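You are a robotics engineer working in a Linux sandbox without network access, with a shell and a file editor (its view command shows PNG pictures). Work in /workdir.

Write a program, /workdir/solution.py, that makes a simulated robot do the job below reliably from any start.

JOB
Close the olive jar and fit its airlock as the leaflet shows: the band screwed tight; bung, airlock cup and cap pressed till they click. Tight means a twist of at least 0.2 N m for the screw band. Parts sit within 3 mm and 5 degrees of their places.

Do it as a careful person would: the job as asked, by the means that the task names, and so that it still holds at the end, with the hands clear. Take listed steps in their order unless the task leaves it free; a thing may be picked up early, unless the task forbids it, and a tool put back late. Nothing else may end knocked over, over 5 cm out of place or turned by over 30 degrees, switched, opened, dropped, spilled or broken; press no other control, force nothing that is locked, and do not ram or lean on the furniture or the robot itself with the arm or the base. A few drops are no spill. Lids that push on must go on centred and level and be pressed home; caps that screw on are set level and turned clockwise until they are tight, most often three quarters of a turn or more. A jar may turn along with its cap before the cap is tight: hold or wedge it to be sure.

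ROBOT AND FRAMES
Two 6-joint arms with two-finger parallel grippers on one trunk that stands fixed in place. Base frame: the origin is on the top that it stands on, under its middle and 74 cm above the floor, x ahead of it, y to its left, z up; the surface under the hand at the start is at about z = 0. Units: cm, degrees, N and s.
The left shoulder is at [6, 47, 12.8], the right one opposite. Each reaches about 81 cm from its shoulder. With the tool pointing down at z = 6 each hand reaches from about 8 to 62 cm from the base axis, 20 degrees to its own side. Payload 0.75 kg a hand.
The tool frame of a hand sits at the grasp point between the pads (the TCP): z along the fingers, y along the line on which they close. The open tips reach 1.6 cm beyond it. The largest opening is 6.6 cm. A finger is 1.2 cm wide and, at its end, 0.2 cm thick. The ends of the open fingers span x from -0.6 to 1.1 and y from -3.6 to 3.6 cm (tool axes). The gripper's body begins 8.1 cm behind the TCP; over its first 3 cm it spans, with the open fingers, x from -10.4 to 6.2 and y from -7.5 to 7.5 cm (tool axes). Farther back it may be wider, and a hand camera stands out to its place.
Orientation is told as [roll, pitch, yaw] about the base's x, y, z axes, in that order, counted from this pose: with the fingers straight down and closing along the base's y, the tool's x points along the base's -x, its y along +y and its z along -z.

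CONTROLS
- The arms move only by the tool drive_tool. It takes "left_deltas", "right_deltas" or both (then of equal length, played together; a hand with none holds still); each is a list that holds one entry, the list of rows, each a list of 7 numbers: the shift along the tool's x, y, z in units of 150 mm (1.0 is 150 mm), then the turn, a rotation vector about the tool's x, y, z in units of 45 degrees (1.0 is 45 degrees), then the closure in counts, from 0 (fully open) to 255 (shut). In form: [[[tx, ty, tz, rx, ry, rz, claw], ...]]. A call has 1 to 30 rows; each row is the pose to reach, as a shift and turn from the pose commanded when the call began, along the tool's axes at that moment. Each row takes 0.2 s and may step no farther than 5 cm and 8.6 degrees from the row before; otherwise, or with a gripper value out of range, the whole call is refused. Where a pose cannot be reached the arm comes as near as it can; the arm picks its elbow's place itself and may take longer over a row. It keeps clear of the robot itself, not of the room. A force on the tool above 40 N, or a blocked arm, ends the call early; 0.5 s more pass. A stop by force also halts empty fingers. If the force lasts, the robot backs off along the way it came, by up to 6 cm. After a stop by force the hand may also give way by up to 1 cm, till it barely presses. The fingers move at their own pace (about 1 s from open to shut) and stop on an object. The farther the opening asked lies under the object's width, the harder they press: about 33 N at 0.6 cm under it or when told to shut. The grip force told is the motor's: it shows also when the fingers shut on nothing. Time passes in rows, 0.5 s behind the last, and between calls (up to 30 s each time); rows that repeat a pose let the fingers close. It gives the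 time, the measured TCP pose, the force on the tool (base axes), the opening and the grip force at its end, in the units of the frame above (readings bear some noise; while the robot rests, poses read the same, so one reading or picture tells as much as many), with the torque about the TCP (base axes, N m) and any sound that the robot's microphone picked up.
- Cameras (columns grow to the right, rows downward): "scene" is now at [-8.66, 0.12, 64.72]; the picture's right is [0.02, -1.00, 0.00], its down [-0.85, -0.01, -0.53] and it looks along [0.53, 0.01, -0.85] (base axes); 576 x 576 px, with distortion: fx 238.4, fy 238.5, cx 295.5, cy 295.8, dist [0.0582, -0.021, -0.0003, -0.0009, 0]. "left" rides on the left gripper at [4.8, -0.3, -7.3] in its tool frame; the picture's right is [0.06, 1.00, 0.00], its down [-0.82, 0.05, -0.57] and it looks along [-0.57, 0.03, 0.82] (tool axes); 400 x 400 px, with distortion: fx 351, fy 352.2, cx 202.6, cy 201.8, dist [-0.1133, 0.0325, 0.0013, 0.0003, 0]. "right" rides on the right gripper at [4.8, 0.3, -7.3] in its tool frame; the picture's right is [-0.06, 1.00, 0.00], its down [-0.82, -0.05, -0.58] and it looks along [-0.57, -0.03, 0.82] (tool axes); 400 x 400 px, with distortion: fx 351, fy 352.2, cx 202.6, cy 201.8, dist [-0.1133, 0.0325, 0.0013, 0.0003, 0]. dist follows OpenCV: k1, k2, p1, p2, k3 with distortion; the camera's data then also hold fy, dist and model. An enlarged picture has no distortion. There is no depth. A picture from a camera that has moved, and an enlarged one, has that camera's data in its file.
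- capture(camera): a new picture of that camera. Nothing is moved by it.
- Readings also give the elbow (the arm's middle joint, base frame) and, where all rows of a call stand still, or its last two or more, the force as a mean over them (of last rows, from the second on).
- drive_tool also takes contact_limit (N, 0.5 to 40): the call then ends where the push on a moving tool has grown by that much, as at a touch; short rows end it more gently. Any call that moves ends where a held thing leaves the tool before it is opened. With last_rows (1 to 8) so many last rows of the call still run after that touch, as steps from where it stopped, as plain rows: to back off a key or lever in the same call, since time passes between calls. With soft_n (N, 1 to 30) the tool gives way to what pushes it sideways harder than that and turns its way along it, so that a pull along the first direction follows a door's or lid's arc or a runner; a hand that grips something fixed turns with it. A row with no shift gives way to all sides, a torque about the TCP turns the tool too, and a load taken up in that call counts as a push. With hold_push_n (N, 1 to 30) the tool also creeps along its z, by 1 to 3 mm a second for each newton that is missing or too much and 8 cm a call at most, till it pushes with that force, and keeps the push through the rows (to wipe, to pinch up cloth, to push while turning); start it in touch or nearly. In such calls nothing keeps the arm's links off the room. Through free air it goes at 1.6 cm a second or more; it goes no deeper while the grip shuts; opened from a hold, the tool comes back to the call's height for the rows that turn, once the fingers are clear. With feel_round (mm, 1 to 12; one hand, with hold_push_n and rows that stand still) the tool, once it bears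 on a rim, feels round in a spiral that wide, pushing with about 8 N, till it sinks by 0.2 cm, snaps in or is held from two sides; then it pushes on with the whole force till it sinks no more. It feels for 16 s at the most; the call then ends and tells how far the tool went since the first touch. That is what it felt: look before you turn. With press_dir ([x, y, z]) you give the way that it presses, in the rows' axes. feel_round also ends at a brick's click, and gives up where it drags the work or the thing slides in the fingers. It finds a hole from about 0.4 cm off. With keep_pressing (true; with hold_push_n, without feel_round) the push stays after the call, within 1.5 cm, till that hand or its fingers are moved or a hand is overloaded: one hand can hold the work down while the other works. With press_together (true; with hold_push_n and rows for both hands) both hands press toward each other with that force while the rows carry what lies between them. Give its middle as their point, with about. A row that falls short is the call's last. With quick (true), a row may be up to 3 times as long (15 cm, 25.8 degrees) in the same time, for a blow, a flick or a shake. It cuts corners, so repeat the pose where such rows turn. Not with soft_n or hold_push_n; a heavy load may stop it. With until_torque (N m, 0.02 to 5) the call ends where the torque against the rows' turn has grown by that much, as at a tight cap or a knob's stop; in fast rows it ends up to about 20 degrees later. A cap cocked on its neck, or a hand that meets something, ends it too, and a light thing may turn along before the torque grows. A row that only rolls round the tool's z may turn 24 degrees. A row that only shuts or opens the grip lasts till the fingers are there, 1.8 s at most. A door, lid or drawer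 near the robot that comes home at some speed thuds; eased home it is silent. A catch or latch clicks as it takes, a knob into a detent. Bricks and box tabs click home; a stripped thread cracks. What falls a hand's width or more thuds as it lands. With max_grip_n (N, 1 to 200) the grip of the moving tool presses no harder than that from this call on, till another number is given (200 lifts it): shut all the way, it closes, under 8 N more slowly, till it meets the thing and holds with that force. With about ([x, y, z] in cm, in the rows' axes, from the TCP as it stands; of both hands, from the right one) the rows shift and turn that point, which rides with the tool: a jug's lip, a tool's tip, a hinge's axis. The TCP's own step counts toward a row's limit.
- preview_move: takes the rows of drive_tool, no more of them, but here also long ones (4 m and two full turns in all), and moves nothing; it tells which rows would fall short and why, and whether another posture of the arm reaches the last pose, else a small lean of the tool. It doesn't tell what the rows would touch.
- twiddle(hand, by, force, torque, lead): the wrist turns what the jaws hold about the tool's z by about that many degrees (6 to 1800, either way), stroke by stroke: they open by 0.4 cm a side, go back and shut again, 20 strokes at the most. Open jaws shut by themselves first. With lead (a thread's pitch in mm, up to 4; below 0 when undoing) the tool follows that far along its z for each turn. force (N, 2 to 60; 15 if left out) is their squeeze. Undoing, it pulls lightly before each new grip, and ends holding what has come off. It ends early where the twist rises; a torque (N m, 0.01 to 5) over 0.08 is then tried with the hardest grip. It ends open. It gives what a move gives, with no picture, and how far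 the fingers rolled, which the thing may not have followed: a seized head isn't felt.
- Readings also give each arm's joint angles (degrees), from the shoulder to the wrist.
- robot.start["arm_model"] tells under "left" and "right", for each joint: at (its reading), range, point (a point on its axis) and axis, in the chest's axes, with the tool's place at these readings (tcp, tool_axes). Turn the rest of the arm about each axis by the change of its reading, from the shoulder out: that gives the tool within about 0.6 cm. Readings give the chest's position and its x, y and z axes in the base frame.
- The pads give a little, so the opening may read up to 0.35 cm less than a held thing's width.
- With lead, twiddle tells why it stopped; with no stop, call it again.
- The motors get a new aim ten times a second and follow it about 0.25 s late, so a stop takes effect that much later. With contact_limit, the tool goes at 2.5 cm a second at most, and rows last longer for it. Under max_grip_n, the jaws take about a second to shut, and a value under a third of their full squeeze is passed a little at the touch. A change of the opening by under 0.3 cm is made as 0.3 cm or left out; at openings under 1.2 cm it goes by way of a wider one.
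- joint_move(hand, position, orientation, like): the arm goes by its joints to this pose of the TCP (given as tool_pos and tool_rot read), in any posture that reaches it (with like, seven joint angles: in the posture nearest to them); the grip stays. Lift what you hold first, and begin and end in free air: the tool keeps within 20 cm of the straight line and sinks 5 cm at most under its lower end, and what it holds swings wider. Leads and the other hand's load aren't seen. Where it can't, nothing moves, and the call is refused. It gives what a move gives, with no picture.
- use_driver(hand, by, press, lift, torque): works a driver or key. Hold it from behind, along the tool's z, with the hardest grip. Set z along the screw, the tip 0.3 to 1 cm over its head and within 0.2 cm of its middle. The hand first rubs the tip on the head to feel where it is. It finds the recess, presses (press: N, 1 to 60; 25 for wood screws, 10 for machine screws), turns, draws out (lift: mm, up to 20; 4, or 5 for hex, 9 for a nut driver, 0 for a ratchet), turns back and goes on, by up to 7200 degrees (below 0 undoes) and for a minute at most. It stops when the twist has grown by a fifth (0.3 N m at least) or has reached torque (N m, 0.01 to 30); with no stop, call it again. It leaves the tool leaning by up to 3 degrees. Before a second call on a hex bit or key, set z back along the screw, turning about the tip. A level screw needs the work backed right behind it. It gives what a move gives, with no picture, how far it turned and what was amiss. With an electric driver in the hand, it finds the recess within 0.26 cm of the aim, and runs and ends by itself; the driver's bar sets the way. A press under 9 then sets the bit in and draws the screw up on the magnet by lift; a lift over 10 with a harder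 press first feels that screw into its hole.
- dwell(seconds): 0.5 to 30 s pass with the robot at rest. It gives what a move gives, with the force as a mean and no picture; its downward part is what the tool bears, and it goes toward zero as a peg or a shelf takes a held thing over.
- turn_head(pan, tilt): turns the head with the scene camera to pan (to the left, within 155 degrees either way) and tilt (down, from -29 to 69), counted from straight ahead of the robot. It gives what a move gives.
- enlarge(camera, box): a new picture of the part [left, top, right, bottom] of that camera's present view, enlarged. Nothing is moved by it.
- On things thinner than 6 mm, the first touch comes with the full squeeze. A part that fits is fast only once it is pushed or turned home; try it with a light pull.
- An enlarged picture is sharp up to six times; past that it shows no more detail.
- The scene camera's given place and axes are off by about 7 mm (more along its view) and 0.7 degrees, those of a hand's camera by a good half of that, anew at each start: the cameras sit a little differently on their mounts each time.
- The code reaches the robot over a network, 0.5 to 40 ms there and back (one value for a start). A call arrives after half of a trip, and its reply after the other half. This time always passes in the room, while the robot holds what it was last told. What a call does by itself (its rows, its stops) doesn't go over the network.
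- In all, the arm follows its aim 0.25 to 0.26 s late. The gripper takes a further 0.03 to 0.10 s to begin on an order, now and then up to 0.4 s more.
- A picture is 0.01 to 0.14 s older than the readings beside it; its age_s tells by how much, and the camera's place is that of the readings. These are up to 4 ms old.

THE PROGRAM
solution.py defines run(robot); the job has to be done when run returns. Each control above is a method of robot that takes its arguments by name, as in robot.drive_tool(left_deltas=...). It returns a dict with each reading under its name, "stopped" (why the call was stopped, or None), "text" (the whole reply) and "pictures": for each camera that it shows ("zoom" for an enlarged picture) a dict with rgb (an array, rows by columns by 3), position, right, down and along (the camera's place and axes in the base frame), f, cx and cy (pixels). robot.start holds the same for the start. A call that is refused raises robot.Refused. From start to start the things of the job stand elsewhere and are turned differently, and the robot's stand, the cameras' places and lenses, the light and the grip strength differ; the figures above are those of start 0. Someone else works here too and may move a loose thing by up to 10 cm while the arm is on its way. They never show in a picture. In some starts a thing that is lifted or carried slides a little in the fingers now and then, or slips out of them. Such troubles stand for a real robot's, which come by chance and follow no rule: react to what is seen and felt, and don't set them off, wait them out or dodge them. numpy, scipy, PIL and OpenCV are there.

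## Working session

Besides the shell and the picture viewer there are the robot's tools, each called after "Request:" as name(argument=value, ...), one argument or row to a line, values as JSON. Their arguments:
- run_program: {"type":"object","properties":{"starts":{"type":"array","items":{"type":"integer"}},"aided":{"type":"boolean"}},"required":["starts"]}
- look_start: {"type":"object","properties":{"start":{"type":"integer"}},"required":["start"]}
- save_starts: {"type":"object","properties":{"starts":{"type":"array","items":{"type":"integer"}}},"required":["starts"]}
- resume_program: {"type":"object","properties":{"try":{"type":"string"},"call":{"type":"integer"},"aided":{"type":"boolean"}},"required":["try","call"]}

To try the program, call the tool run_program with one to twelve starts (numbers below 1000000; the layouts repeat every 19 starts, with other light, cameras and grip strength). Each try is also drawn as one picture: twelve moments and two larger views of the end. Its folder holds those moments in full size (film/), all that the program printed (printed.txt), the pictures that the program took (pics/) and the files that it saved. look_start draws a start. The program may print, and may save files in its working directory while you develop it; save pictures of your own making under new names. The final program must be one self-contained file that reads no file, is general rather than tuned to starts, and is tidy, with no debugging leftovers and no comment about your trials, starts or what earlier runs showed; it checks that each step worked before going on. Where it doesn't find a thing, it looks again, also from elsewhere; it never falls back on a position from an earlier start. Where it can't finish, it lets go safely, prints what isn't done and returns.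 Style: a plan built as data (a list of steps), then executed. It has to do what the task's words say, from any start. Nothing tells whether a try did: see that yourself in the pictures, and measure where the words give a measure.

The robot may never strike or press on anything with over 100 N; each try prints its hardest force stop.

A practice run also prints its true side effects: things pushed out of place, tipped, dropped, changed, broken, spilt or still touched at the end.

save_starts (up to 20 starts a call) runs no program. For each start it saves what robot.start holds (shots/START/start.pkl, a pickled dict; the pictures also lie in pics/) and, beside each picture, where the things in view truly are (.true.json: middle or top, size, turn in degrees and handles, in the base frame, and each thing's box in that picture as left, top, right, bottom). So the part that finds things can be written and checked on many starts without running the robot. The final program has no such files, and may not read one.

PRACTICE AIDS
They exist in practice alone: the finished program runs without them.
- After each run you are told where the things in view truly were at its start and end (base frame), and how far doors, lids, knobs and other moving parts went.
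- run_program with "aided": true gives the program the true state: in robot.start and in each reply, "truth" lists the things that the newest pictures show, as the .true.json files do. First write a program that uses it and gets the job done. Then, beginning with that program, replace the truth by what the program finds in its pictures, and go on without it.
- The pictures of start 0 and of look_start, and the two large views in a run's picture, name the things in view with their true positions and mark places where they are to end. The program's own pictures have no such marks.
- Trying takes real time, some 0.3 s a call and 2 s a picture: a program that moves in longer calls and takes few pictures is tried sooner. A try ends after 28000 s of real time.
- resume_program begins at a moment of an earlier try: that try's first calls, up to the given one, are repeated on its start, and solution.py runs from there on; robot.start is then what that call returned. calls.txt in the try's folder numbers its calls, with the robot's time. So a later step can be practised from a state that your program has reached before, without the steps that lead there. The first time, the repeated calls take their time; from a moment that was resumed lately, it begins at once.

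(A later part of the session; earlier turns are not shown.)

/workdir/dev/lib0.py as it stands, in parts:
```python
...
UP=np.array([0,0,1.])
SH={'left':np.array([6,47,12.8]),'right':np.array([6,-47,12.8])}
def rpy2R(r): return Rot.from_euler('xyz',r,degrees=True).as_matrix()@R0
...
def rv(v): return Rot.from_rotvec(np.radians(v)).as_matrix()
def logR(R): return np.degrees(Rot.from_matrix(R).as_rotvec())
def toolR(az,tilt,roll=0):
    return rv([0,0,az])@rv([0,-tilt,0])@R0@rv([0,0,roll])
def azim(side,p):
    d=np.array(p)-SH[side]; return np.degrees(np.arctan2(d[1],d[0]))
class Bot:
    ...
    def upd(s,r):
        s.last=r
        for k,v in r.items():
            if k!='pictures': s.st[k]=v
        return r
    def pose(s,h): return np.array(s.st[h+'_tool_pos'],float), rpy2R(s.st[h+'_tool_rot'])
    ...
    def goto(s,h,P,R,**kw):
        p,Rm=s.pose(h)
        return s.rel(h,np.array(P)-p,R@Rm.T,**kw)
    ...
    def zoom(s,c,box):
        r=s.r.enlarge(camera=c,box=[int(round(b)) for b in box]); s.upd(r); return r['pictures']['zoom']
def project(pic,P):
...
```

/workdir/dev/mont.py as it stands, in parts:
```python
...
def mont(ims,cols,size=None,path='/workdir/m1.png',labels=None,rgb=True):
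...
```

Request:
run_program(
  starts=[8],
  aided=true,
)

```text
start 8: the program ran to its end; ended at 81 s after 95 calls; force stops 0; side effects: none; picture: runs/004_start8/film.png
truly, at the start (base frame, cm): olive jar middle [27.6, -8.0, 8.3], turned -98.0 degrees; stoneware weight middle [12.9, 2.6, 1.3], turned 97.0 degrees; rubber seal middle [38.6, 0.1, 0.4], turned -93.0 degrees; lid with a hole middle [14.3, 29.9, 1.1], turned -12.0 degrees; airlock float middle [26.2, -34.2, 1.7], turned 27.0 degrees; screw band middle [38.4, 15.5, 0.9], turned 5.0 degrees; rubber bung middle [37.5, -32.8, 1.3], turned 27.0 degrees; airlock cup middle [45.3, -8.3, 1.8], turned 167.0 degrees; airlock cap middle [18.8, -21.5, 0.6], turned -34.0 degrees; airlock holder middle [35.5, -21.0, 1.1], turned -90.0 degrees
truly, at the end (base frame, cm): olive jar middle [27.6, -8.0, 8.3], turned -98.0 degrees; stoneware weight middle [12.9, 2.6, 1.3], turned 97.0 degrees; rubber seal middle [38.6, 0.1, 0.4], turned -93.0 degrees; lid with a hole middle [14.3, 29.9, 1.1], turned -12.0 degrees; airlock float middle [26.2, -34.2, 1.7], turned 27.0 degrees; screw band middle [38.4, 15.5, 0.9], turned 5.0 degrees; rubber bung middle [37.5, -32.8, 1.3], turned 27.0 degrees; airlock cup middle [45.3, -8.3, 1.8], turned 167.0 degrees; airlock cap middle [18.8, -21.5, 0.6], turned -34.0 degrees; airlock holder middle [35.5, -21.0, 1.1], turned -90.0 degrees
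7, 7.9, 0.0, 93.0, -0.2, 79.3, -0.1] 
airlock holder mid t 30.5 p [35.4, -20.93, 6.02] r [0.0, 0.0, 41.6] F [0.0, 0.6, 3.1] M [-0.13, 0.17, 0.0] w 6.61 0.1 q [41.6, 14.0, 0.0, 104.8, 0.0, 61.3, -0.1] 
airlock holder tilt t 32.5 p [33.25, -23.04, 4.56] r [0.1, -25.3, 41.2] F [5.5, 4.5, -2.3] M [-0.08, 0.12, -0.02] w 6.61 0.1 q [41.3, -0.6, 0.0, 133.1, 0.2, 22.2, -0.2] 
lid with a hole high t 40.3 p [14.29, 29.85, 16.04] r [0.3, -0.1, -64.4] F [1.3, 1.3, 3.8] M [0.2, 0.04, 0.0] w 6.61 0.0 q [64.6, -31.2, 0.0, 131.9, -0.3, 79.3, 0.2] 
lid with a hole mid t 42.4 p [14.23, 29.87, 6.01] r [-0.1, 0.2, -64.1] F [-0.1, -0.6, 3.7] M [0.22, 0.1, 0.01] w 6.61 0.0 q [64.2, -22.0, 0.0, 146.3, 0.1, 56.0, 0.0] 
lid with a hole tilt t 44.4 p [13.08, 32.52, 4.35] r [0.0, -22.4, -64.2] F [1.5, -5.4, 1.1] M [0.23, 0.1, -0.02] w 6.61 0.1 q [63.8, -45.9, 0.0, 166.2, 0.3, 37.3, -0.6] 
screw band high t 49.9 p [38.47, 15.37, 15.84] r [-0.1, 0.3, -44.3] F [-6.2, 5.2, -2.3] M [-0.1, -0.05, -0.01] w 6.61 0.1 q [44.2, 19.5, 0.0, 76.8, 0.1, 84.1, -0.1] 
screw band mid t 51.9 p [38.55, 15.62, 5.81] r [0.1, -0.2, -44.0] F [2.0, 0.3, 3.8] M [0.12, 0.18, 0.01] w 6.61 0.1 q [44.0, 24.0, 0.0, 89.5, -0.2, 66.3, 0.0] 
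screw band tilt t 54.1 p [36.15, 17.6, 4.22] r [-0.1, -24.9, -44.0] F [5.4, -5.4, -1.9] M [0.2, 0.13, -0.02] w 6.61 0.0 q [44.3, 9.1, 0.0, 120.6, -0.1, 25.4, 0.3] 
stoneware weight high t 59.6 p [12.87, 2.61, 16.25] r [0.4, 0.1, -81.4] F [-0.3, 9.9, -3.9] M [-0.19, -0.1, 0.0] w 6.61 0.0 q [81.4, 18.4, 0.0, 77.6, -0.4, 84.1, 0.0] 
stoneware weight mid t 61.9 p [12.78, 2.61, 6.1] r [-0.1, -0.2, -81.5] F [-0.1, -0.1, 2.1] M [0.26, -0.02, -0.04] w 6.61 0.0 q [81.3, 23.3, 0.0, 90.2, 0.1, 66.4, -0.3] 
stoneware weight tilt t 63.9 p [12.54, 5.63, 4.8] r [0.2, -25.5, -81.1] F [1.0, -7.2, -2.2] M [0.24, 0.08, 0.01] w 6.61 0.0 q [81.2, 7.8, 0.0, 121.2, -0.7, 25.6, 0.6] 
jar high t 72.7 p [27.49, -7.89, 26.6] r [0.1, -0.1, 61.4] F [-5.8, -9.6, -5.7] M [0.02, -0.1, -0.01] w 6.61 0.1 q [61.2, 19.3, 0.0, 56.4, 0.1, 104.2, -0.3] 
jar mid t 74.5 p [27.68, -7.94, 20.17] r [0.1, 0.5, 60.9] F [5.5, 10.3, 3.1] M [-0.19, 0.06, 0.01] w 6.61 0.1 q [60.9, 17.8, 0.0, 71.0, 0.1, 91.7, -0.1] 
jar tilt t 76.8 p [26.64, -9.87, 20.75] r [-0.3, -30.6, 61.0] F [4.2, 4.5, 2.2] M [-0.18, 0.15, -0.01] w 6.61 0.1 q [61.1, -6.0, 0.0, 106.2, -0.5, 49.2, 0.4] 
jar tilt50 t 78.7 p [25.2, -12.49, 19.47] r [0.1, -50.2, 60.8] F [2.6, 6.1, 1.9] M [-0.22, 0.13, 0.0] w 6.61 0.0 q [60.9, -18.3, 0.0, 129.6, 0.3, 18.5, -0.3]
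```

```bash
cd /workdir/dev; d=$(ls -d ../runs/* | tail -1); ls $d; cut -c1-200 $d/printed.txt; python3 -c "
import pickle;from mont import *
v=pickle.load(open('$d/views.pkl','rb'))
mont([x[2]['rgb'] for x in v],6,280,labels=[x[0] for x in v])
"
```

```text
calls.txt
film
film.png
pics
printed.txt
solution.py
views.pkl
airlock cap high t 3.3 p [18.8, -21.41, 15.59] r [-0.1, -0.1, 63.7] F [-0.4, 0.7, 3.5] M [-0.24, 0.06, 0.0] w 6.61 0.0 q [63.5, -11.9, 0.0, 117.1, -0.1, 74.8, -0.3] 
airlock cap mid t 5.3 p [18.71, -21.42, 5.45] r [0.0, 0.1, 63.2] F [1.3, 0.5, 3.2] M [-0.14, 0.09, 0.02] w 6.61 0.0 q [63.6, -3.1, 0.0, 129.1, 0.0, 54.1, 0.3] 
airlock cap tilt t 7.3 p [17.41, -24.24, 4.07] r [0.3, -25.3, 63.2] F [2.6, 5.7, -0.8] M [-0.2, 0.07, 0.05] w 6.61 0.1 q [63.1, -19.8, 0.0, 154.0, 1.0, 20.6, -1.2] 
airlock float high t 11.7 p [26.12, -34.22, 16.76] r [-0.1, 0.1, 32.1] F [4.8, 3.8, 2.0] M [0.0, -0.08, -0.02] w 6.61 0.0 q [32.5, -21.5, 0.0, 123.4, -0.1, 78.3, 0.4] 
airlock float mid t 13.8 p [26.2, -34.28, 6.61] r [0.2, 0.0, 32.2] F [0.9, 0.6, 4.4] M [-0.1, 0.2, 0.01] w 6.61 0.0 q [32.0, -13.0, 0.0, 137.1, 0.2, 56.0, -0.3] 
airlock float tilt t 15.8 p [23.57, -35.76, 5.15] r [0.1, -25.3, 32.7] F [4.5, 3.8, -1.5] M [-0.08, 0.05, 0.04] w 6.61 0.1 q [32.3, -34.0, 0.0, 160.4, 0.5, 28.4, -0.8] 
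rubber bung high t 20.1 p [37.69, -32.83, 16.33] r [0.2, 0.2, 23.9] F [-7.0, -2.4, -3.0] M [-0.04, 0.13, 0.01] w 6.61 0.1 q [24.0, -0.8, 0.0, 103.5, 0.2, 77.6, -0.1] 
rubber bung mid t 22.1 p [37.52, -32.73, 6.13] r [0.1, -0.1, 24.5] F [2.2, 0.5, 2.7] M [-0.05, 0.23, -0.04] w 6.61 0.0 q [24.3, 6.1, 0.0, 115.9, 0.1, 57.9, -0.2] 
rubber bung tilt t 24.2 p [34.7, -34.06, 4.73] r [-0.1, -25.3, 24.4] F [6.7, 3.5, -1.7] M [-0.14, 0.2, 0.05] w 6.61 0.0 q [24.3, -9.1, 0.0, 142.4, 0.0, 21.4, -0.2] 
airlock holder high t 28.4 p [35.5, -20.85, 16.04] r [-0.2, 0.2, 41.7] F [-4.5, -5.7, -2.8] M [0.14, -0.18, 0.02] w 6.61 0.1 q [41.7, 7.9, 0.0, 93.0, -0.2, 79.3, -0.1] 
airlock holder mid t 30.5 p [35.4, -20.93, 6.02] r [0.0, 0.0, 41.6] F [0.0, 0.6, 3.1] M [-0.13, 0.17, 0.0] w 6.61 0.1 q [41.6, 14.0, 0.0, 104.8, 0.0, 61.3, -0.1] 
airlock holder tilt t 32.5 p [33.25, -23.04, 4.56] r [0.1, -25.3, 41.2] F [5.5, 4.5, -2.3] M [-0.08, 0.12, -0.02] w 6.61 0.1 q [41.3, -0.6, 0.0, 133.1, 0.2, 22.2, -0.2] 
lid with a hole high t 40.3 p [14.29, 29.85, 16.04] r [0.3, -0.1, -64.4] F [1.3, 1.3, 3.8] M [0.2, 0.04, 0.0] w 6.61 0.0 q [64.6, -31.2, 0.0, 131.9, -0.3, 79.3, 0.2] 
lid with a hole mid t 42.4 p [14.23, 29.87, 6.01] r [-0.1, 0.2, -64.1] F [-0.1, -0.6, 3.7] M [0.22, 0.1, 0.01] w 6.61 0.0 q [64.2, -22.0, 0.0, 146.3, 0.1, 56.0, 0.0] 
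lid with a hole tilt t 44.4 p [13.08, 32.52, 4.35] r [0.0, -22.4, -64.2] F [1.5, -5.4, 1.1] M [0.23, 0.1, -0.02] w 6.61 0.1 q [63.8, -45.9, 0.0, 166.2, 0.3, 37.3, -0.6] 
screw band high t 49.9 p [38.47, 15.37, 15.84] r [-0.1, 0.3, -44.3] F [-6.2, 5.2, -2.3] M [-0.1, -0.05, -0.01] w 6.61 0.1 q [44.2, 19.5, 0.0, 76.8, 0.1, 84.1, -0.1] 
screw band mid t 51.9 p [38.55, 15.62, 5.81] r [0.1, -0.2, -44.0] F [2.0, 0.3, 3.8] M [0.12, 0.18, 0.01] w 6.61 0.1 q [44.0, 24.0, 0.0, 89.5, -0.2, 66.3, 0.0] 
screw band tilt t 54.1 p [36.15, 17.6, 4.22] r [-0.1, -24.9, -44.0] F [5.4, -5.4, -1.9] M [0.2, 0.13, -0.02] w 6.61 0.0 q [44.3, 9.1, 0.0, 120.6, -0.1, 25.4, 0.3] 
stoneware weight high t 59.6 p [12.87, 2.61, 16.25] r [0.4, 0.1, -81.4] F [-0.3, 9.9, -3.9] M [-0.19, -0.1, 0.0] w 6.61 0.0 q [81.4, 18.4, 0.0, 77.6, -0.4, 84.1, 0.0] 
stoneware weight mid t 61.9 p [12.78, 2.61, 6.1] r [-0.1, -0.2, -81.5] F [-0.1, -0.1, 2.1] M [0.26, -0.02, -0.04] w 6.61 0.0 q [81.3, 23.3, 0.0, 90.2, 0.1, 66.4, -0.3] 
stoneware weight tilt t 63.9 p [12.54, 5.63, 4.8] r [0.2, -25.5, -81.1] F [1.0, -7.2, -2.2] M [0.24, 0.08, 0.01] w 6.61 0.0 q [81.2, 7.8, 0.0, 121.2, -0.7, 25.6, 0.6] 
jar high t 72.7 p [27.49, -7.89, 26.6] r [0.1, -0.1, 61.4] F [-5.8, -9.6, -5.7] M [0.02, -0.1, -0.01] w 6.61 0.1 q [61.2, 19.3, 0.0, 56.4, 0.1, 104.2, -0.3] 
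jar mid t 74.5 p [27.68, -7.94, 20.17] r [0.1, 0.5, 60.9] F [5.5, 10.3, 3.1] M [-0.19, 0.06, 0.01] w 6.61 0.1 q [60.9, 17.8, 0.0, 71.0, 0.1, 91.7, -0.1] 
jar tilt t 76.8 p [26.64, -9.87, 20.75] r [-0.3, -30.6, 61.0] F [4.2, 4.5, 2.2] M [-0.18, 0.15, -0.01] w 6.61 0.1 q [61.1, -6.0, 0.0, 106.2, -0.5, 49.2, 0.4] 
jar tilt50 t 78.7 p [25.2, -12.49, 19.47] r [0.1, -50.2, 60.8] F [2.6, 6.1, 1.9] M [-0.22, 0.13, 0.0] w 6.61 0.0 q [60.9, -18.3, 0.0, 129.6, 0.3, 18.5, -0.3] 
```

View /workdir/m1.png

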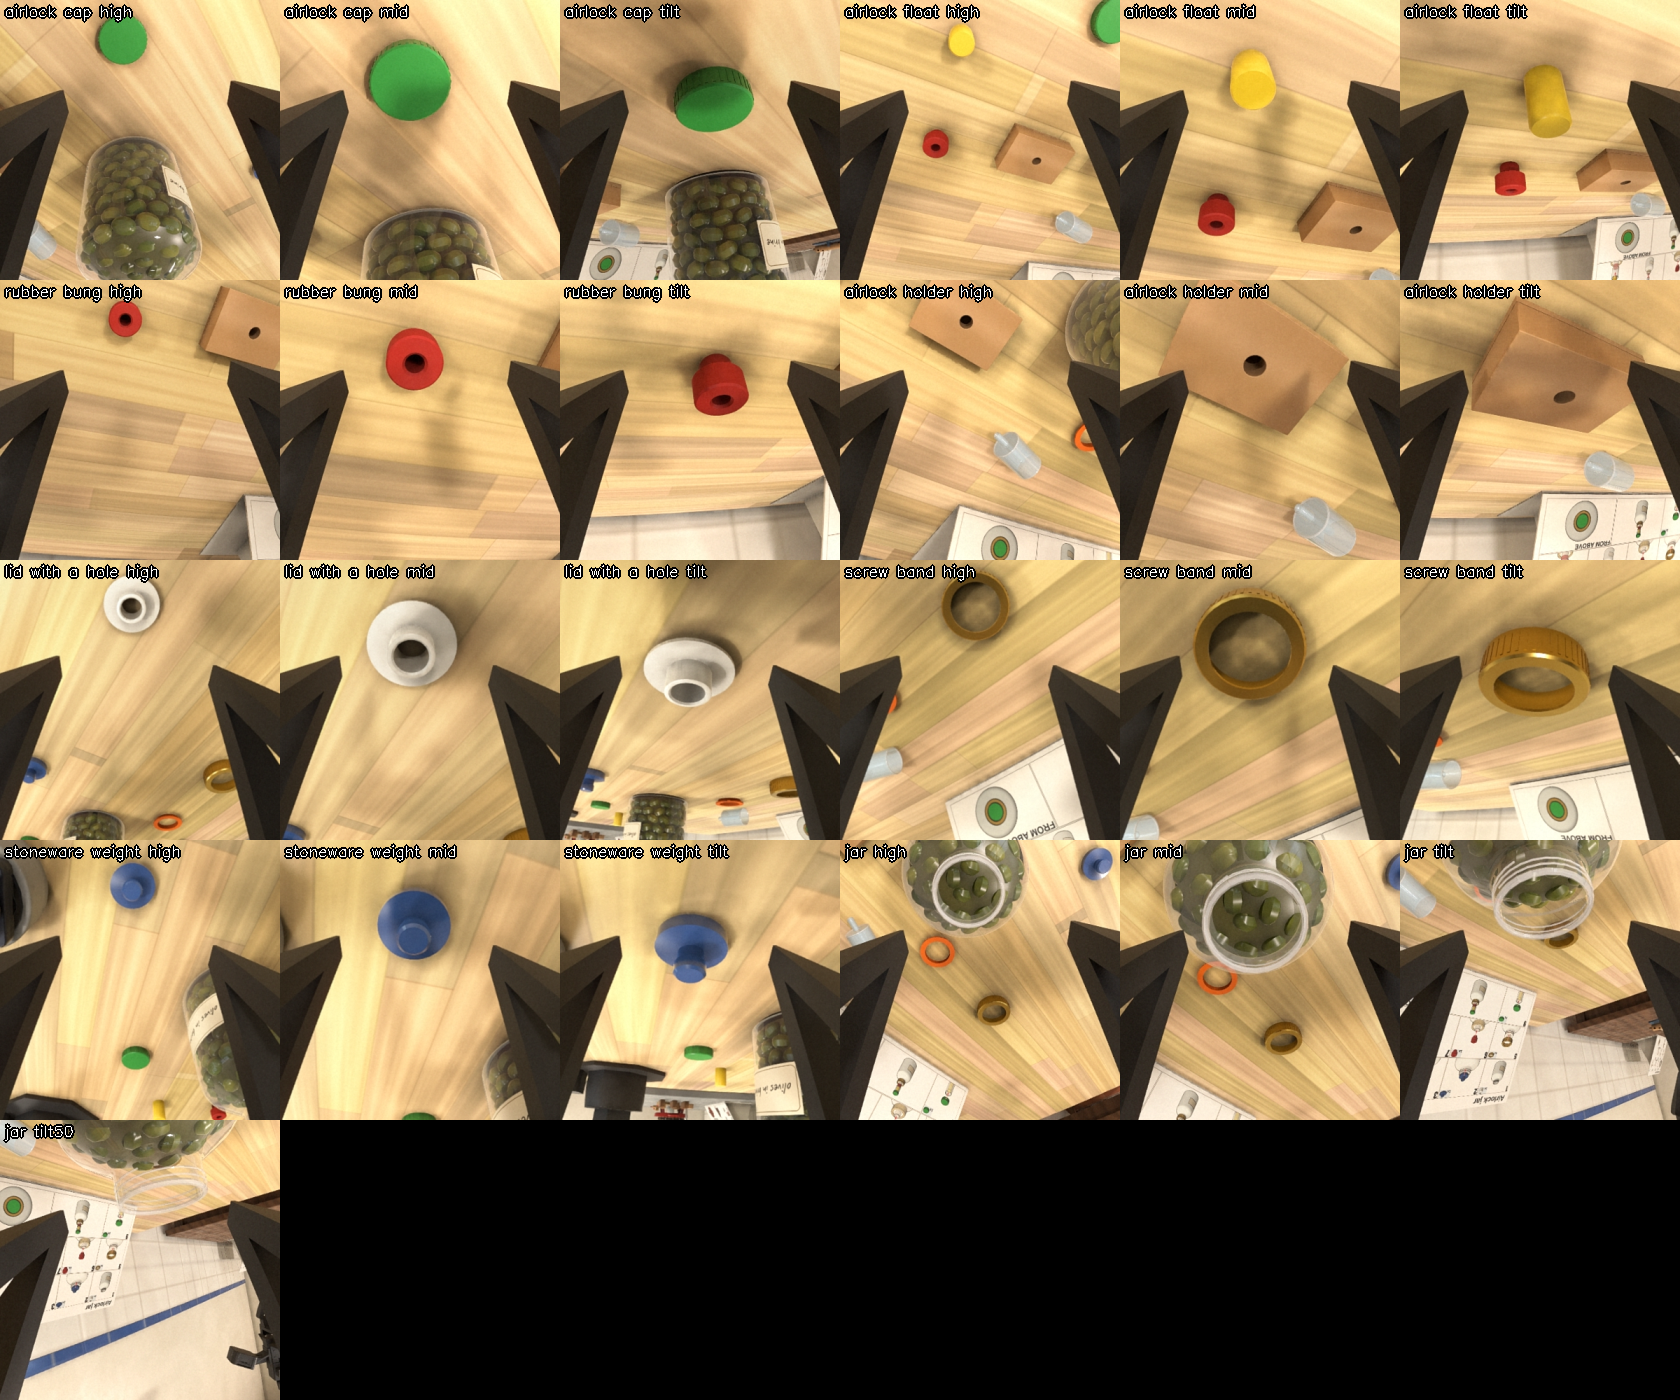

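```bash
cd /workdir/dev; cat > t1.py <<'EOF'
import pickle;from mont import *
exec(open('lib0.py').read())
v=pickle.load(open('../runs/004_start8/views.pkl','rb'))
T={t['name']:t for t in v[0][3]['truth']}
import json
for t in json.load(open('../shots/8/pics/000_scene.true.json'))['things']: T[t['name']]=t
ims=[];lab=[]
for tag,h,p,st in v:
    if 'tilt50' in tag or 'high' in tag: continue
    im=p['rgb'].copy()
    for n,t in T.items():
        if 'cup' in n or 'holder' in n: continue
        r=t['size'][0]/2; z=t['foot_top_z'][1]
        if 'jar' in n: r=2.6
        if 'lid' in n: z=.7
        if 'weight' in n: z=1
        a=np.linspace(0,2*np.pi,40); P=np.c_[t['centre'][0]+r*np.cos(a),t['centre'][1]+r*np.sin(a),a*0+z]
        d=(P-p['position']); 
        if ((d@p['along'])/np.linalg.norm(d,axis=1)).min()<0.6: continue
        cv2.polylines(im,[np.int32(project(p,P)*16)],True,(0,255,255),1,cv2.LINE_AA,4)
    P=np.array(st[h+'_tool_pos']);R=rpy2R(st[h+'_tool_rot'])
    for y in(-3.3,3.3):
        for x in (-.6,.6):
            cv2.circle(im,tuple(np.int32(project(p,P+R@[x,y,1.6])[0])),2,(255,0,255),-1)
    ims.append(im);lab.append(tag)
mont(ims,6,300,labels=lab)
EOF
python3 t1.py; ls ../runs/004_start8/film
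```

```text
00_0s.png
01_5s.png
02_17s.png
03_23s.png
04_28s.png
05_40s.png
06_46s.png
07_56s.png
08_62s.png
09_69s.png
10_80s.png
11_81s.png
```

View /workdir/m1.png

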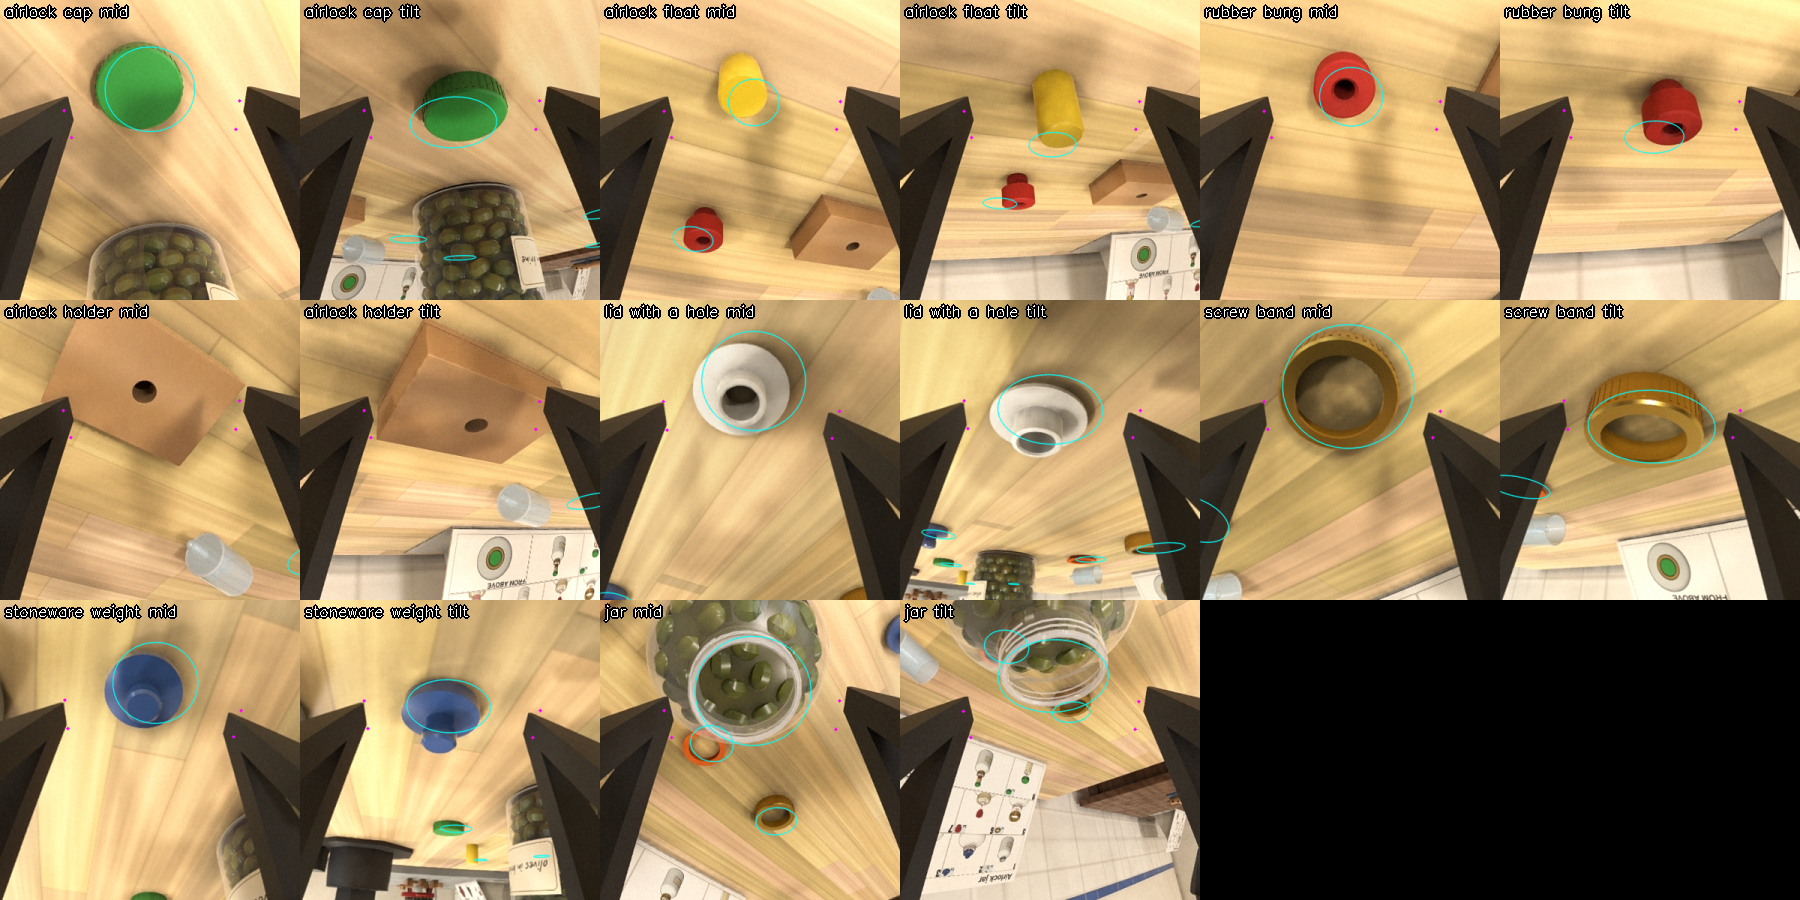

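View /workdir/runs/004_start8/film.png

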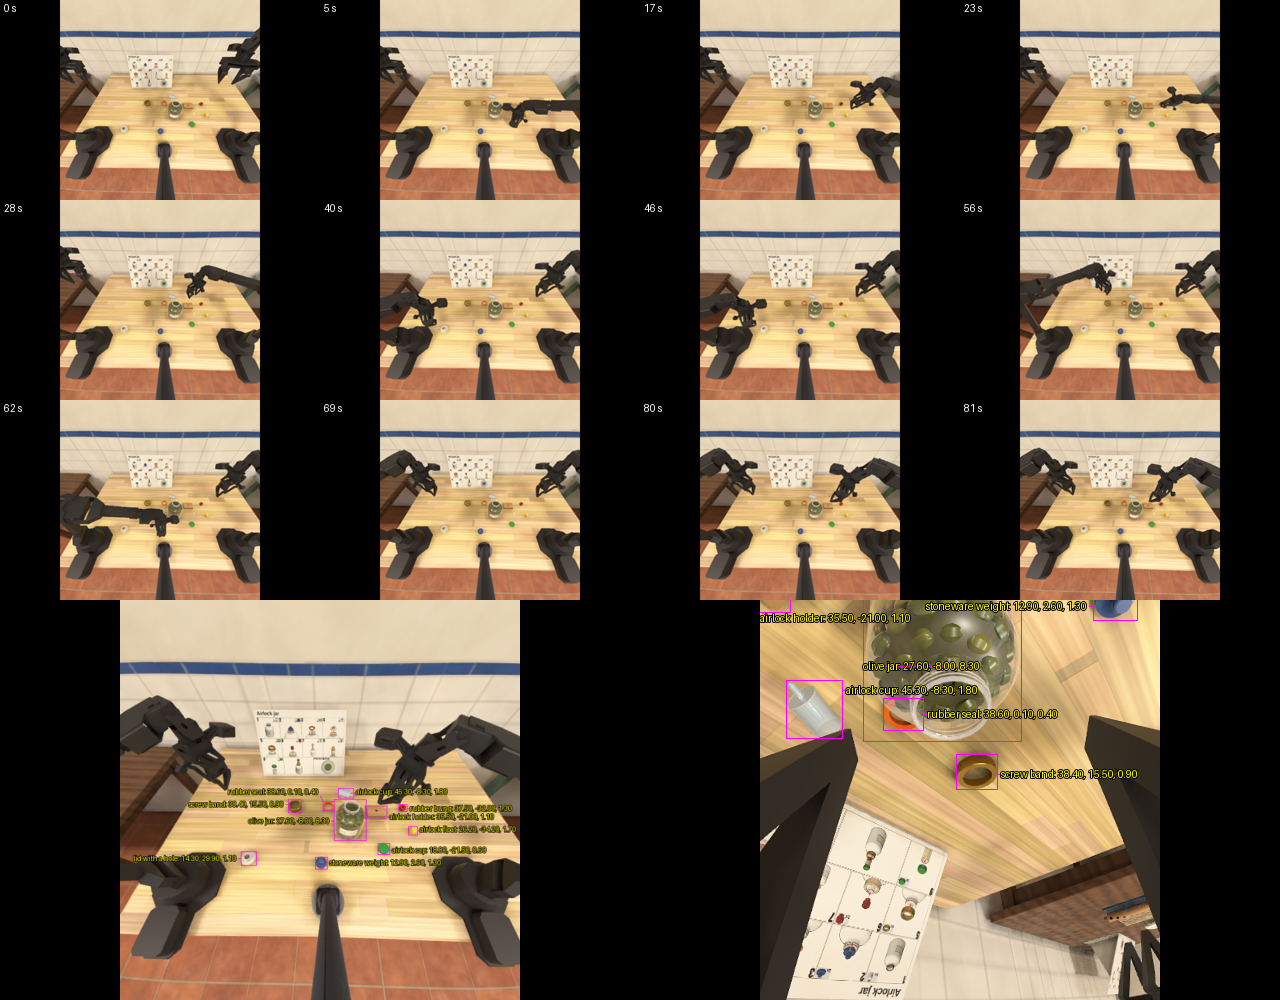

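```bash
cd /workdir/dev; cat >> lib0.py <<'EOF'
def fk(side,q):
    """q: six joint angles; returns p,R,J (cm, deg)"""
    q1,q2,q3,q4,q5,q6=q; s=-1 if side=='left' else 1
    A=rv([0,0,s*q1]); o=SH[side]
    e=o+A@rv([0,q2,0])@np.array([6,0,30.]); F=A@rv([0,q2+q3,0]); w=e+F@np.array([0,0,30.])
    G=F@rv([0,0,s*q4]); H=G@rv([0,q5,0]); R=H@rv([0,0,s*q6]); p=w+R[:,2]*20
    ax=[s*UP,A[:,1],A[:,1],s*F[:,2],G[:,1],s*H[:,2]]; pt=[o,o,e,w,w,w]
    J=np.array([np.r_[np.cross(a,p-c)*np.pi/180,a] for a,c in zip(ax,pt)]).T
    return p,R,J
def joints(st,h):
    q=st[h+'_joint angles']; return np.array(q[:2]+q[3:])
def path(b,h,offs,claw=None,**kw):
    p,R=b.pose(h)
    if claw is not None: b.claw[h]=claw
    rows=[[float(x) for x in np.r_[R.T@np.array(o[:3])/15,R.T@np.array(o[3:])/45,b.claw[h]]] for o in offs]
    return b.upd(b.r.drive_tool(**{h+'_deltas':[rows]},**kw))
EOF
cat > t2.py <<'EOF'
exec(open('lib0.py').read())
v=pickle.load(open('../runs/004_start8/views.pkl','rb'))
for tag,h,p,st in v[::4]:
    P,R,J=fk(h,joints(st,h)); print(h,P-st[h+'_tool_pos'],logR(R@rpy2R(st[h+'_tool_rot']).T))
for s in (0,4):
  st=pickle.load(open(f'../shots/{s}/start.pkl','rb'))
  for h in SH:
    P,R,J=fk(h,joints(st,h)); print(h,P-st[h+'_tool_pos'],logR(R@rpy2R(st[h+'_tool_rot']).T), J[3:].T.round(2).tolist())
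EOF
python3 t2.py
cat > e3.py <<'EOF'
def run(robot):
    b=Bot(robot); h='right'; f=open('log.txt','w'); out=[]
    def pr(*a): print(*a,file=f)
    P=np.array([32,-8-12,24.]); P=SH[h]*[1,1,0]+[30,35,22]
    for tilt in (0,25):
        R=toolR(azim(h,P),tilt)
        b.goto(h,P,R); b.goto(h,P,R)
        if tilt==0:
            b.zoom(h,[0,80,130,210]); b.zoom(h,[270,80,400,210])
        rng=np.random.default_rng(0)
        J=fk(h,joints(b.st,h))[2]
        down=np.linalg.solve(J,[0,0,-1,0,0,0]); pr('dq/cm down',down)
        sg=np.where(down>=0,1,-1); sg[[0,3,5]]=1
        back=-J@(sg*np.array([1.2,1.0,1.2,2,2,2])); up=np.array([0,0,1,0,0,0.])
        pr('back',back)
        for i in range(8):
            d=np.r_[rng.uniform(-.2,.2,3),rng.uniform(-1,1,3)] if i>1 else np.zeros(6)
            p0,Ra=b.pose(h)
            path(b,h,[d+up*1.5,d+up*1.5+back,d+up*1.5+back,d+up*1.2,d+up*.8,d+up*.4,d])
            p1,Rb=b.pose(h); pr('stroke err',p1-p0-d[:3],logR(Rb@Ra.T)-d[3:],b.st[h+'_contact_force'])
        for i in range(3):
            p0,Ra=b.pose(h); path(b,h,[-up*.2,-up*.4]); p1,Rb=b.pose(h); pr('down .4',p1-p0,logR(Rb@Ra.T))
        for s in (0.5,2,10):
            p0,Ra=b.pose(h); b.upd(robot.dwell(seconds=s)); p1,Rb=b.pose(h); pr('dwell',s,p1-p0,logR(Rb@Ra.T),b.st[h+'_mean force'],b.st[h+'_moment'])
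        for j in range(6):
            seq=[2,-.3,-.3,-.3,-.3,-.4,-.4,-1,1,1] if j>2 else [1.5,-.15,-.15,-.15,-.15,-.2,-.2,-.5,.5,.5]
            qc=0; p0,Ra=b.pose(h); J=fk(h,joints(b.st,h))[2]; row=[]
            for d in seq:
                o=J[:,j]*d; path(b,h,[o,o,o,o]); qc+=d
                p1,Rb=b.pose(h); dq=np.linalg.solve(J,np.r_[p1-p0,logR(Rb@Ra.T)])
                W=np.r_[b.st[h+'_mean force'],b.st[h+'_moment']]
                tau=(J[:3]*180/np.pi/100).T@W[:3]+J[3:].T@W[3:]
                row.append([qc,dq[j],tau[j]])
            pr('joint',j); pr(np.array(row).T)
            o=-J[:,j]*qc; path(b,h,[o])
EOF
cat lib0.py e3.py > ../solution.py
```

```text
right [ 0.01  0.02 -0.06] [-0.09  0.05  0.13]
right [ 0.04 -0.   -0.05] [-0.08  0.07 -0.01]
right [ 0.06  0.05 -0.01] [0.   0.   0.12]
left [-0.02 -0.03 -0.04] [ 0.09  0.05 -0.06]
left [ 0.06 -0.02 -0.01] [ 0.06 -0.06 -0.08]
left [-0.02 -0.03 -0.04] [ 0.11 -0.09 -0.08]
right [ 0.03  0.1  -0.  ] [-0.01 -0.01  0.11]
left [ 0.01 -0.04 -0.08] [0.1  0.09 0.  ] [[-0.0, -0.0, -1.0], [0.87, 0.49, 0.0], [0.87, 0.49, 0.0], [-0.47, 0.83, -0.3], [0.87, 0.49, 0.0], [0.01, -0.01, 1.0]]
right [ 0.02  0.01 -0.09] [-0.05  0.09  0.02] [[0.0, 0.0, 1.0], [-0.77, 0.64, 0.0], [-0.77, 0.64, 0.0], [0.63, 0.75, 0.19], [-0.77, 0.64, 0.0], [-0.01, -0.01, -1.0]]
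left [ 0.03 -0.01 -0.05] [0.03 0.09 0.  ] [[-0.0, -0.0, -1.0], [0.79, 0.62, 0.0], [0.79, 0.62, 0.0], [-0.59, 0.76, -0.28], [0.79, 0.62, 0.0], [0.01, -0.01, 1.0]]
right [ 0.03  0.01 -0.05] [-0.04  0.09 -0.07] [[0.0, 0.0, 1.0], [-0.86, 0.51, 0.0], [-0.86, 0.51, 0.0], [0.47, 0.81, 0.35], [-0.86, 0.51, 0.0], [-0.01, -0.01, -1.0]]
```

Request:
run_program(
  starts=[8],
)

```text
start 8: the program ran to its end; ended at 236 s after 166 calls; force stops 0; side effects: none; picture: runs/005_start8/film.png
truly, at the start (base frame, cm): olive jar middle [27.6, -8.0, 8.3], turned -98.0 degrees; stoneware weight middle [12.9, 2.6, 1.3], turned 97.0 degrees; rubber seal middle [38.6, 0.1, 0.4], turned -93.0 degrees; lid with a hole middle [14.3, 29.9, 1.1], turned -12.0 degrees; airlock float middle [26.2, -34.2, 1.7], turned 27.0 degrees; screw band middle [38.4, 15.5, 0.9], turned 5.0 degrees; rubber bung middle [37.5, -32.8, 1.3], turned 27.0 degrees; airlock cup middle [45.3, -8.3, 1.8], turned 167.0 degrees; airlock cap middle [18.8, -21.5, 0.6], turned -34.0 degrees; airlock holder middle [35.5, -21.0, 1.1], turned -90.0 degrees
truly, at the end (base frame, cm): olive jar middle [27.6, -8.0, 8.3], turned -98.0 degrees; stoneware weight middle [12.9, 2.6, 1.3], turned 97.0 degrees; rubber seal middle [38.6, 0.1, 0.4], turned -93.0 degrees; lid with a hole middle [14.3, 29.9, 1.1], turned -12.0 degrees; airlock float middle [26.2, -34.2, 1.7], turned 27.0 degrees; screw band middle [38.4, 15.5, 0.9], turned 5.0 degrees; rubber bung middle [37.5, -32.8, 1.3], turned 27.0 degrees; airlock cup middle [45.3, -8.3, 1.8], turned 167.0 degrees; airlock cap middle [18.8, -21.5, 0.6], turned -34.0 degrees; airlock holder middle [35.5, -21.0, 1.1], turned -90.0 degrees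; leaflet middle [67.9, 13.3, 13.3], turned -89.0 degrees
```

```bash
cd /workdir/dev; d=$(ls -d ../runs/* | tail -1); cat $d/log.txt; python3 -c "
import glob;from mont import *
mont([cv2.convertScaleAbs(cv2.imread(f),alpha=1.6) for f in sorted(glob.glob('$d/pics/*zoom.png'))],2,rgb=False)
"
```

```text
dq/cm down [ 0.   -0.26  2.33  0.   -2.07  0.  ]
back [ 1.14 -1.22 -0.18 -2.66 -0.34  0.58]
stroke err [ 0.24  0.37 -0.92] [-0.84  0.71  0.1 ] [6.9, 8.0, 4.1]
stroke err [ 0.   -0.03  0.18] [-0.06 -0.08  0.1 ] [7.2, 6.9, 4.6]
stroke err [-0.04  0.11  0.08] [ 0.44 -0.32 -0.12] [6.4, 5.8, 3.4]
stroke err [ 0.03 -0.08 -0.24] [-0.31  0.2   0.27] [6.7, 6.9, 4.6]
stroke err [-0.02 -0.   -0.07] [ 0.01  0.07 -0.19] [7.2, 7.9, 4.5]
stroke err [0.01 0.05 0.21] [0.21 0.11 0.21] [7.6, 7.2, 4.5]
stroke err [ 0.05 -0.03 -0.36] [-0.52  0.17 -0.34] [7.5, 8.9, 3.3]
stroke err [-0.02  0.11 -0.02] [0.04 0.06 0.26] [7.2, 9.3, 5.0]
down .4 [ 0.   -0.03 -0.51] [-0.08  0.06 -0.1 ]
down .4 [ 0.    0.04 -0.35] [0. 0. 0.]
down .4 [ 0.02  0.01 -0.4 ] [ 0.08 -0.06 -0.  ]
dwell 0.5 [-0.01 -0.01 -0.02] [0. 0. 0.] [8.26, 8.56, 3.53] [-0.19, 0.11, 0.0]
dwell 2 [-0.02 -0.01  0.02] [0. 0. 0.] [7.4, 8.06, 2.94] [-0.17, 0.09, -0.01]
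dwell 10 [-0.06  0.    0.12] [ 0.22 -0.05 -0.01] [5.19, 5.57, 1.45] [-0.12, 0.03, -0.02]
joint 0
[[ 1.5   1.35  1.2   1.05  0.9   0.7   0.5   0.    0.5   1.  ]
 [ 1.38  1.39  1.39  1.37  1.31  1.03  0.81  0.4   0.56  1.  ]
 [-0.17 -0.02 -0.04  0.26  0.27  0.11  0.15  0.12 -0.26 -0.02]]
joint 1
[[ 1.5   1.35  1.2   1.05  0.9   0.7   0.5   0.    0.5   1.  ]
 [-0.01  0.01  0.03  0.04  0.08 -0.01 -0.02  0.06 -0.01  0.01]
 [ 0.38  0.47  0.47  0.29  0.27  0.54  0.28  1.29 -0.25 -0.13]]
joint 2
[[ 1.5   1.35  1.2   1.05  0.9   0.7   0.5   0.    0.5   1.  ]
 [ 0.92  0.86  0.98  0.94  0.87  0.75  0.3   0.1   0.47  0.58]
 [-1.52  1.24 -0.59  0.64  0.77  1.74  1.96  1.7  -2.4  -2.16]]
joint 3
[[ 2.    1.7   1.4   1.1   0.8   0.4  -0.   -1.   -0.    1.  ]
 [ 1.82  1.72  1.72  1.02  1.02  0.72  0.33 -0.87 -0.07  0.83]
 [-0.1   0.06  0.02 -0.06  0.14  0.13  0.1  -0.08 -0.13 -0.1 ]]
joint 4
[[ 2.    1.7   1.4   1.1   0.8   0.4  -0.   -1.   -0.    1.  ]
 [ 1.95  1.5   1.52  1.45  0.66  0.46  0.41 -0.98 -0.17  0.56]
 [ 0.18 -1.03 -0.2   0.42 -0.84 -0.58  1.13 -0.38  0.46 -0.18]]
joint 5
[[ 2.    1.7   1.4   1.1   0.8   0.4  -0.   -1.   -0.    1.  ]
 [ 1.48  1.47  1.48  1.16  0.89  0.68  0.29 -0.92 -0.54  0.8 ]
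 [ 0.04 -0.01  0.02  0.05 -0.02  0.04  0.01  0.02 -0.02  0.  ]]
dq/cm down [-0.    0.15  1.72 -0.01 -1.88  0.02]
back [ 0.96 -1.3   1.32 -1.71 -2.29  0.75]
stroke err [ 0.01 -0.14  0.79] [ 0.62 -0.66  0.06] [3.6, 3.1, 3.5]
stroke err [-0.02 -0.04  0.05] [-0.   0.   0.2] [3.8, 3.5, 3.1]
stroke err [-0.11  0.    0.51] [ 0.47 -0.44 -0.01] [1.4, 1.4, 3.2]
stroke err [-0.   -0.01 -0.03] [ 0.06 -0.01 -0.18] [0.9, 0.8, 3.9]
stroke err [ 0.06 -0.07  0.24] [ 0.24 -0.13  0.1 ] [0.6, 0.3, 4.1]
stroke err [-0.07  0.06 -0.  ] [-0.01 -0.15 -0.26] [1.9, 0.8, 3.5]
stroke err [ 0.01  0.06 -0.22] [-0.27  0.11  0.18] [1.5, 1.6, 4.4]
stroke err [ 0.04 -0.02 -0.07] [-0.05  0.09 -0.15] [2.0, 1.0, 3.5]
down .4 [-0.04  0.01 -0.5 ] [-0.01  0.13 -0.06]
down .4 [-0.02 -0.02 -0.35] [0. 0. 0.]
down .4 [-0.02 -0.01 -0.38] [0. 0. 0.]
dwell 0.5 [-0.02 -0.01 -0.03] [0. 0. 0.] [1.44, 1.33, 3.52] [-0.18, 0.13, 0.02]
dwell 2 [-0.02  0.02 -0.06] [-0.07  0.07  0.  ] [1.24, 1.05, 2.95] [-0.18, 0.11, 0.0]
dwell 10 [-0.06  0.   -0.16] [-0.07  0.07 -0.  ] [0.34, 0.08, 1.54] [-0.07, 0.02, -0.02]
joint 0
[[ 1.5   1.35  1.2   1.05  0.9   0.7   0.5   0.    0.5   1.  ]
 [ 1.19  1.19  1.19  1.04  0.96  0.78  0.53  0.11  0.15  0.88]
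 [-0.22  0.05  0.14  0.28  0.13  0.2   0.2   0.26 -0.12 -0.2 ]]
joint 1
[[ 1.5   1.35  1.2   1.05  0.9   0.7   0.5   0.    0.5   1.  ]
 [ 0.96  1.01  1.03  1.02  1.01  1.03  1.03  1.02  0.98  0.99]
 [-0.74  0.19  0.39 -0.68 -0.55  0.45  0.82  0.59  0.58 -0.62]]
joint 2
[[ 1.5   1.35  1.2   1.05  0.9   0.7   0.5   0.    0.5   1.  ]
 [ 1.17  1.15  1.12  1.09  0.94  0.9   0.59  0.34  0.3   0.49]
 [-1.46 -0.14 -0.64  0.97  1.71  0.38  1.66  1.79 -0.54 -1.96]]
joint 3
[[ 2.    1.7   1.4   1.1   0.8   0.4  -0.   -1.   -0.    1.  ]
 [ 2.08  1.51  1.51  0.97  0.97  0.37 -0.15 -1.33 -0.29  0.52]
 [-0.04 -0.07 -0.06  0.03  0.07 -0.04  0.01 -0.11 -0.06 -0.04]]
joint 4
[[ 2.    1.7   1.4   1.1   0.8   0.4  -0.   -1.   -0.    1.  ]
 [ 1.84  1.87  1.6   1.23  1.12  0.75  0.34 -0.94 -0.33  0.36]
 [-0.42  0.8   0.08 -0.22  0.3   0.24  0.18 -0.47 -0.82 -0.94]]
joint 5
[[ 2.    1.7   1.4   1.1   0.8   0.4  -0.   -1.   -0.    1.  ]
 [ 1.67  1.67  1.66  1.1   0.55  0.56  0.09 -0.7  -0.06  0.92]
 [-0.   -0.03  0.02 -0.    0.03  0.06  0.04  0.04 -0.   -0.05]]
```

View /workdir/m1.png

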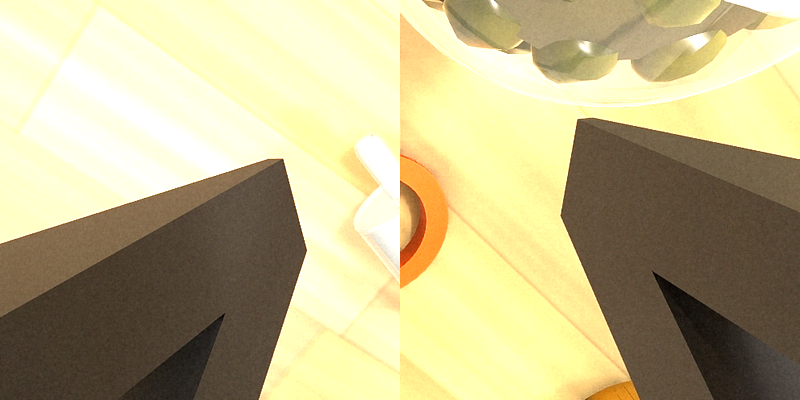

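Request:
save_starts(
  starts=[19,20,21,22,23,24,25,26,27,28,29,30,31,32,33,34,35,36,37,38],
)

```text
shots/19: start.pkl, pics/000_scene.true.json, pics/000_right.true.json, pics/000_left.true.json
shots/20: start.pkl, pics/000_scene.true.json, pics/000_right.true.json, pics/000_left.true.json
shots/21: start.pkl, pics/000_scene.true.json, pics/000_right.true.json, pics/000_left.true.json
shots/22: start.pkl, pics/000_scene.true.json, pics/000_right.true.json, pics/000_left.true.json
shots/23: start.pkl, pics/000_scene.true.json, pics/000_right.true.json, pics/000_left.true.json
shots/24: start.pkl, pics/000_scene.true.json, pics/000_right.true.json, pics/000_left.true.json
shots/25: start.pkl, pics/000_scene.true.json, pics/000_right.true.json, pics/000_left.true.json
shots/26: start.pkl, pics/000_scene.true.json, pics/000_right.true.json, pics/000_left.true.json
shots/27: start.pkl, pics/000_scene.true.json, pics/000_right.true.json, pics/000_left.true.json
shots/28: start.pkl, pics/000_scene.true.json, pics/000_right.true.json, pics/000_left.true.json
shots/29: start.pkl, pics/000_scene.true.json, pics/000_right.true.json, pics/000_left.true.json
shots/30: start.pkl, pics/000_scene.true.json, pics/000_right.true.json, pics/000_left.true.json
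shots/31: start.pkl, pics/000_scene.true.json, pics/000_right.true.json, pics/000_left.true.json
shots/32: start.pkl, pics/000_scene.true.json, pics/000_right.true.json, pics/000_left.true.json
shots/33: start.pkl, pics/000_scene.true.json, pics/000_right.true.json, pics/000_left.true.json
shots/34: start.pkl, pics/000_scene.true.json, pics/000_right.true.json, pics/000_left.true.json
shots/35: start.pkl, pics/000_scene.true.json, pics/000_right.true.json, pics/000_left.true.json
shots/36: start.pkl, pics/000_scene.true.json, pics/000_right.true.json, pics/000_left.true.json
shots/37: start.pkl, pics/000_scene.true.json, pics/000_right.true.json, pics/000_left.true.json
shots/38: start.pkl, pics/000_scene.true.json, pics/000_right.true.json, pics/000_left.true.json
```

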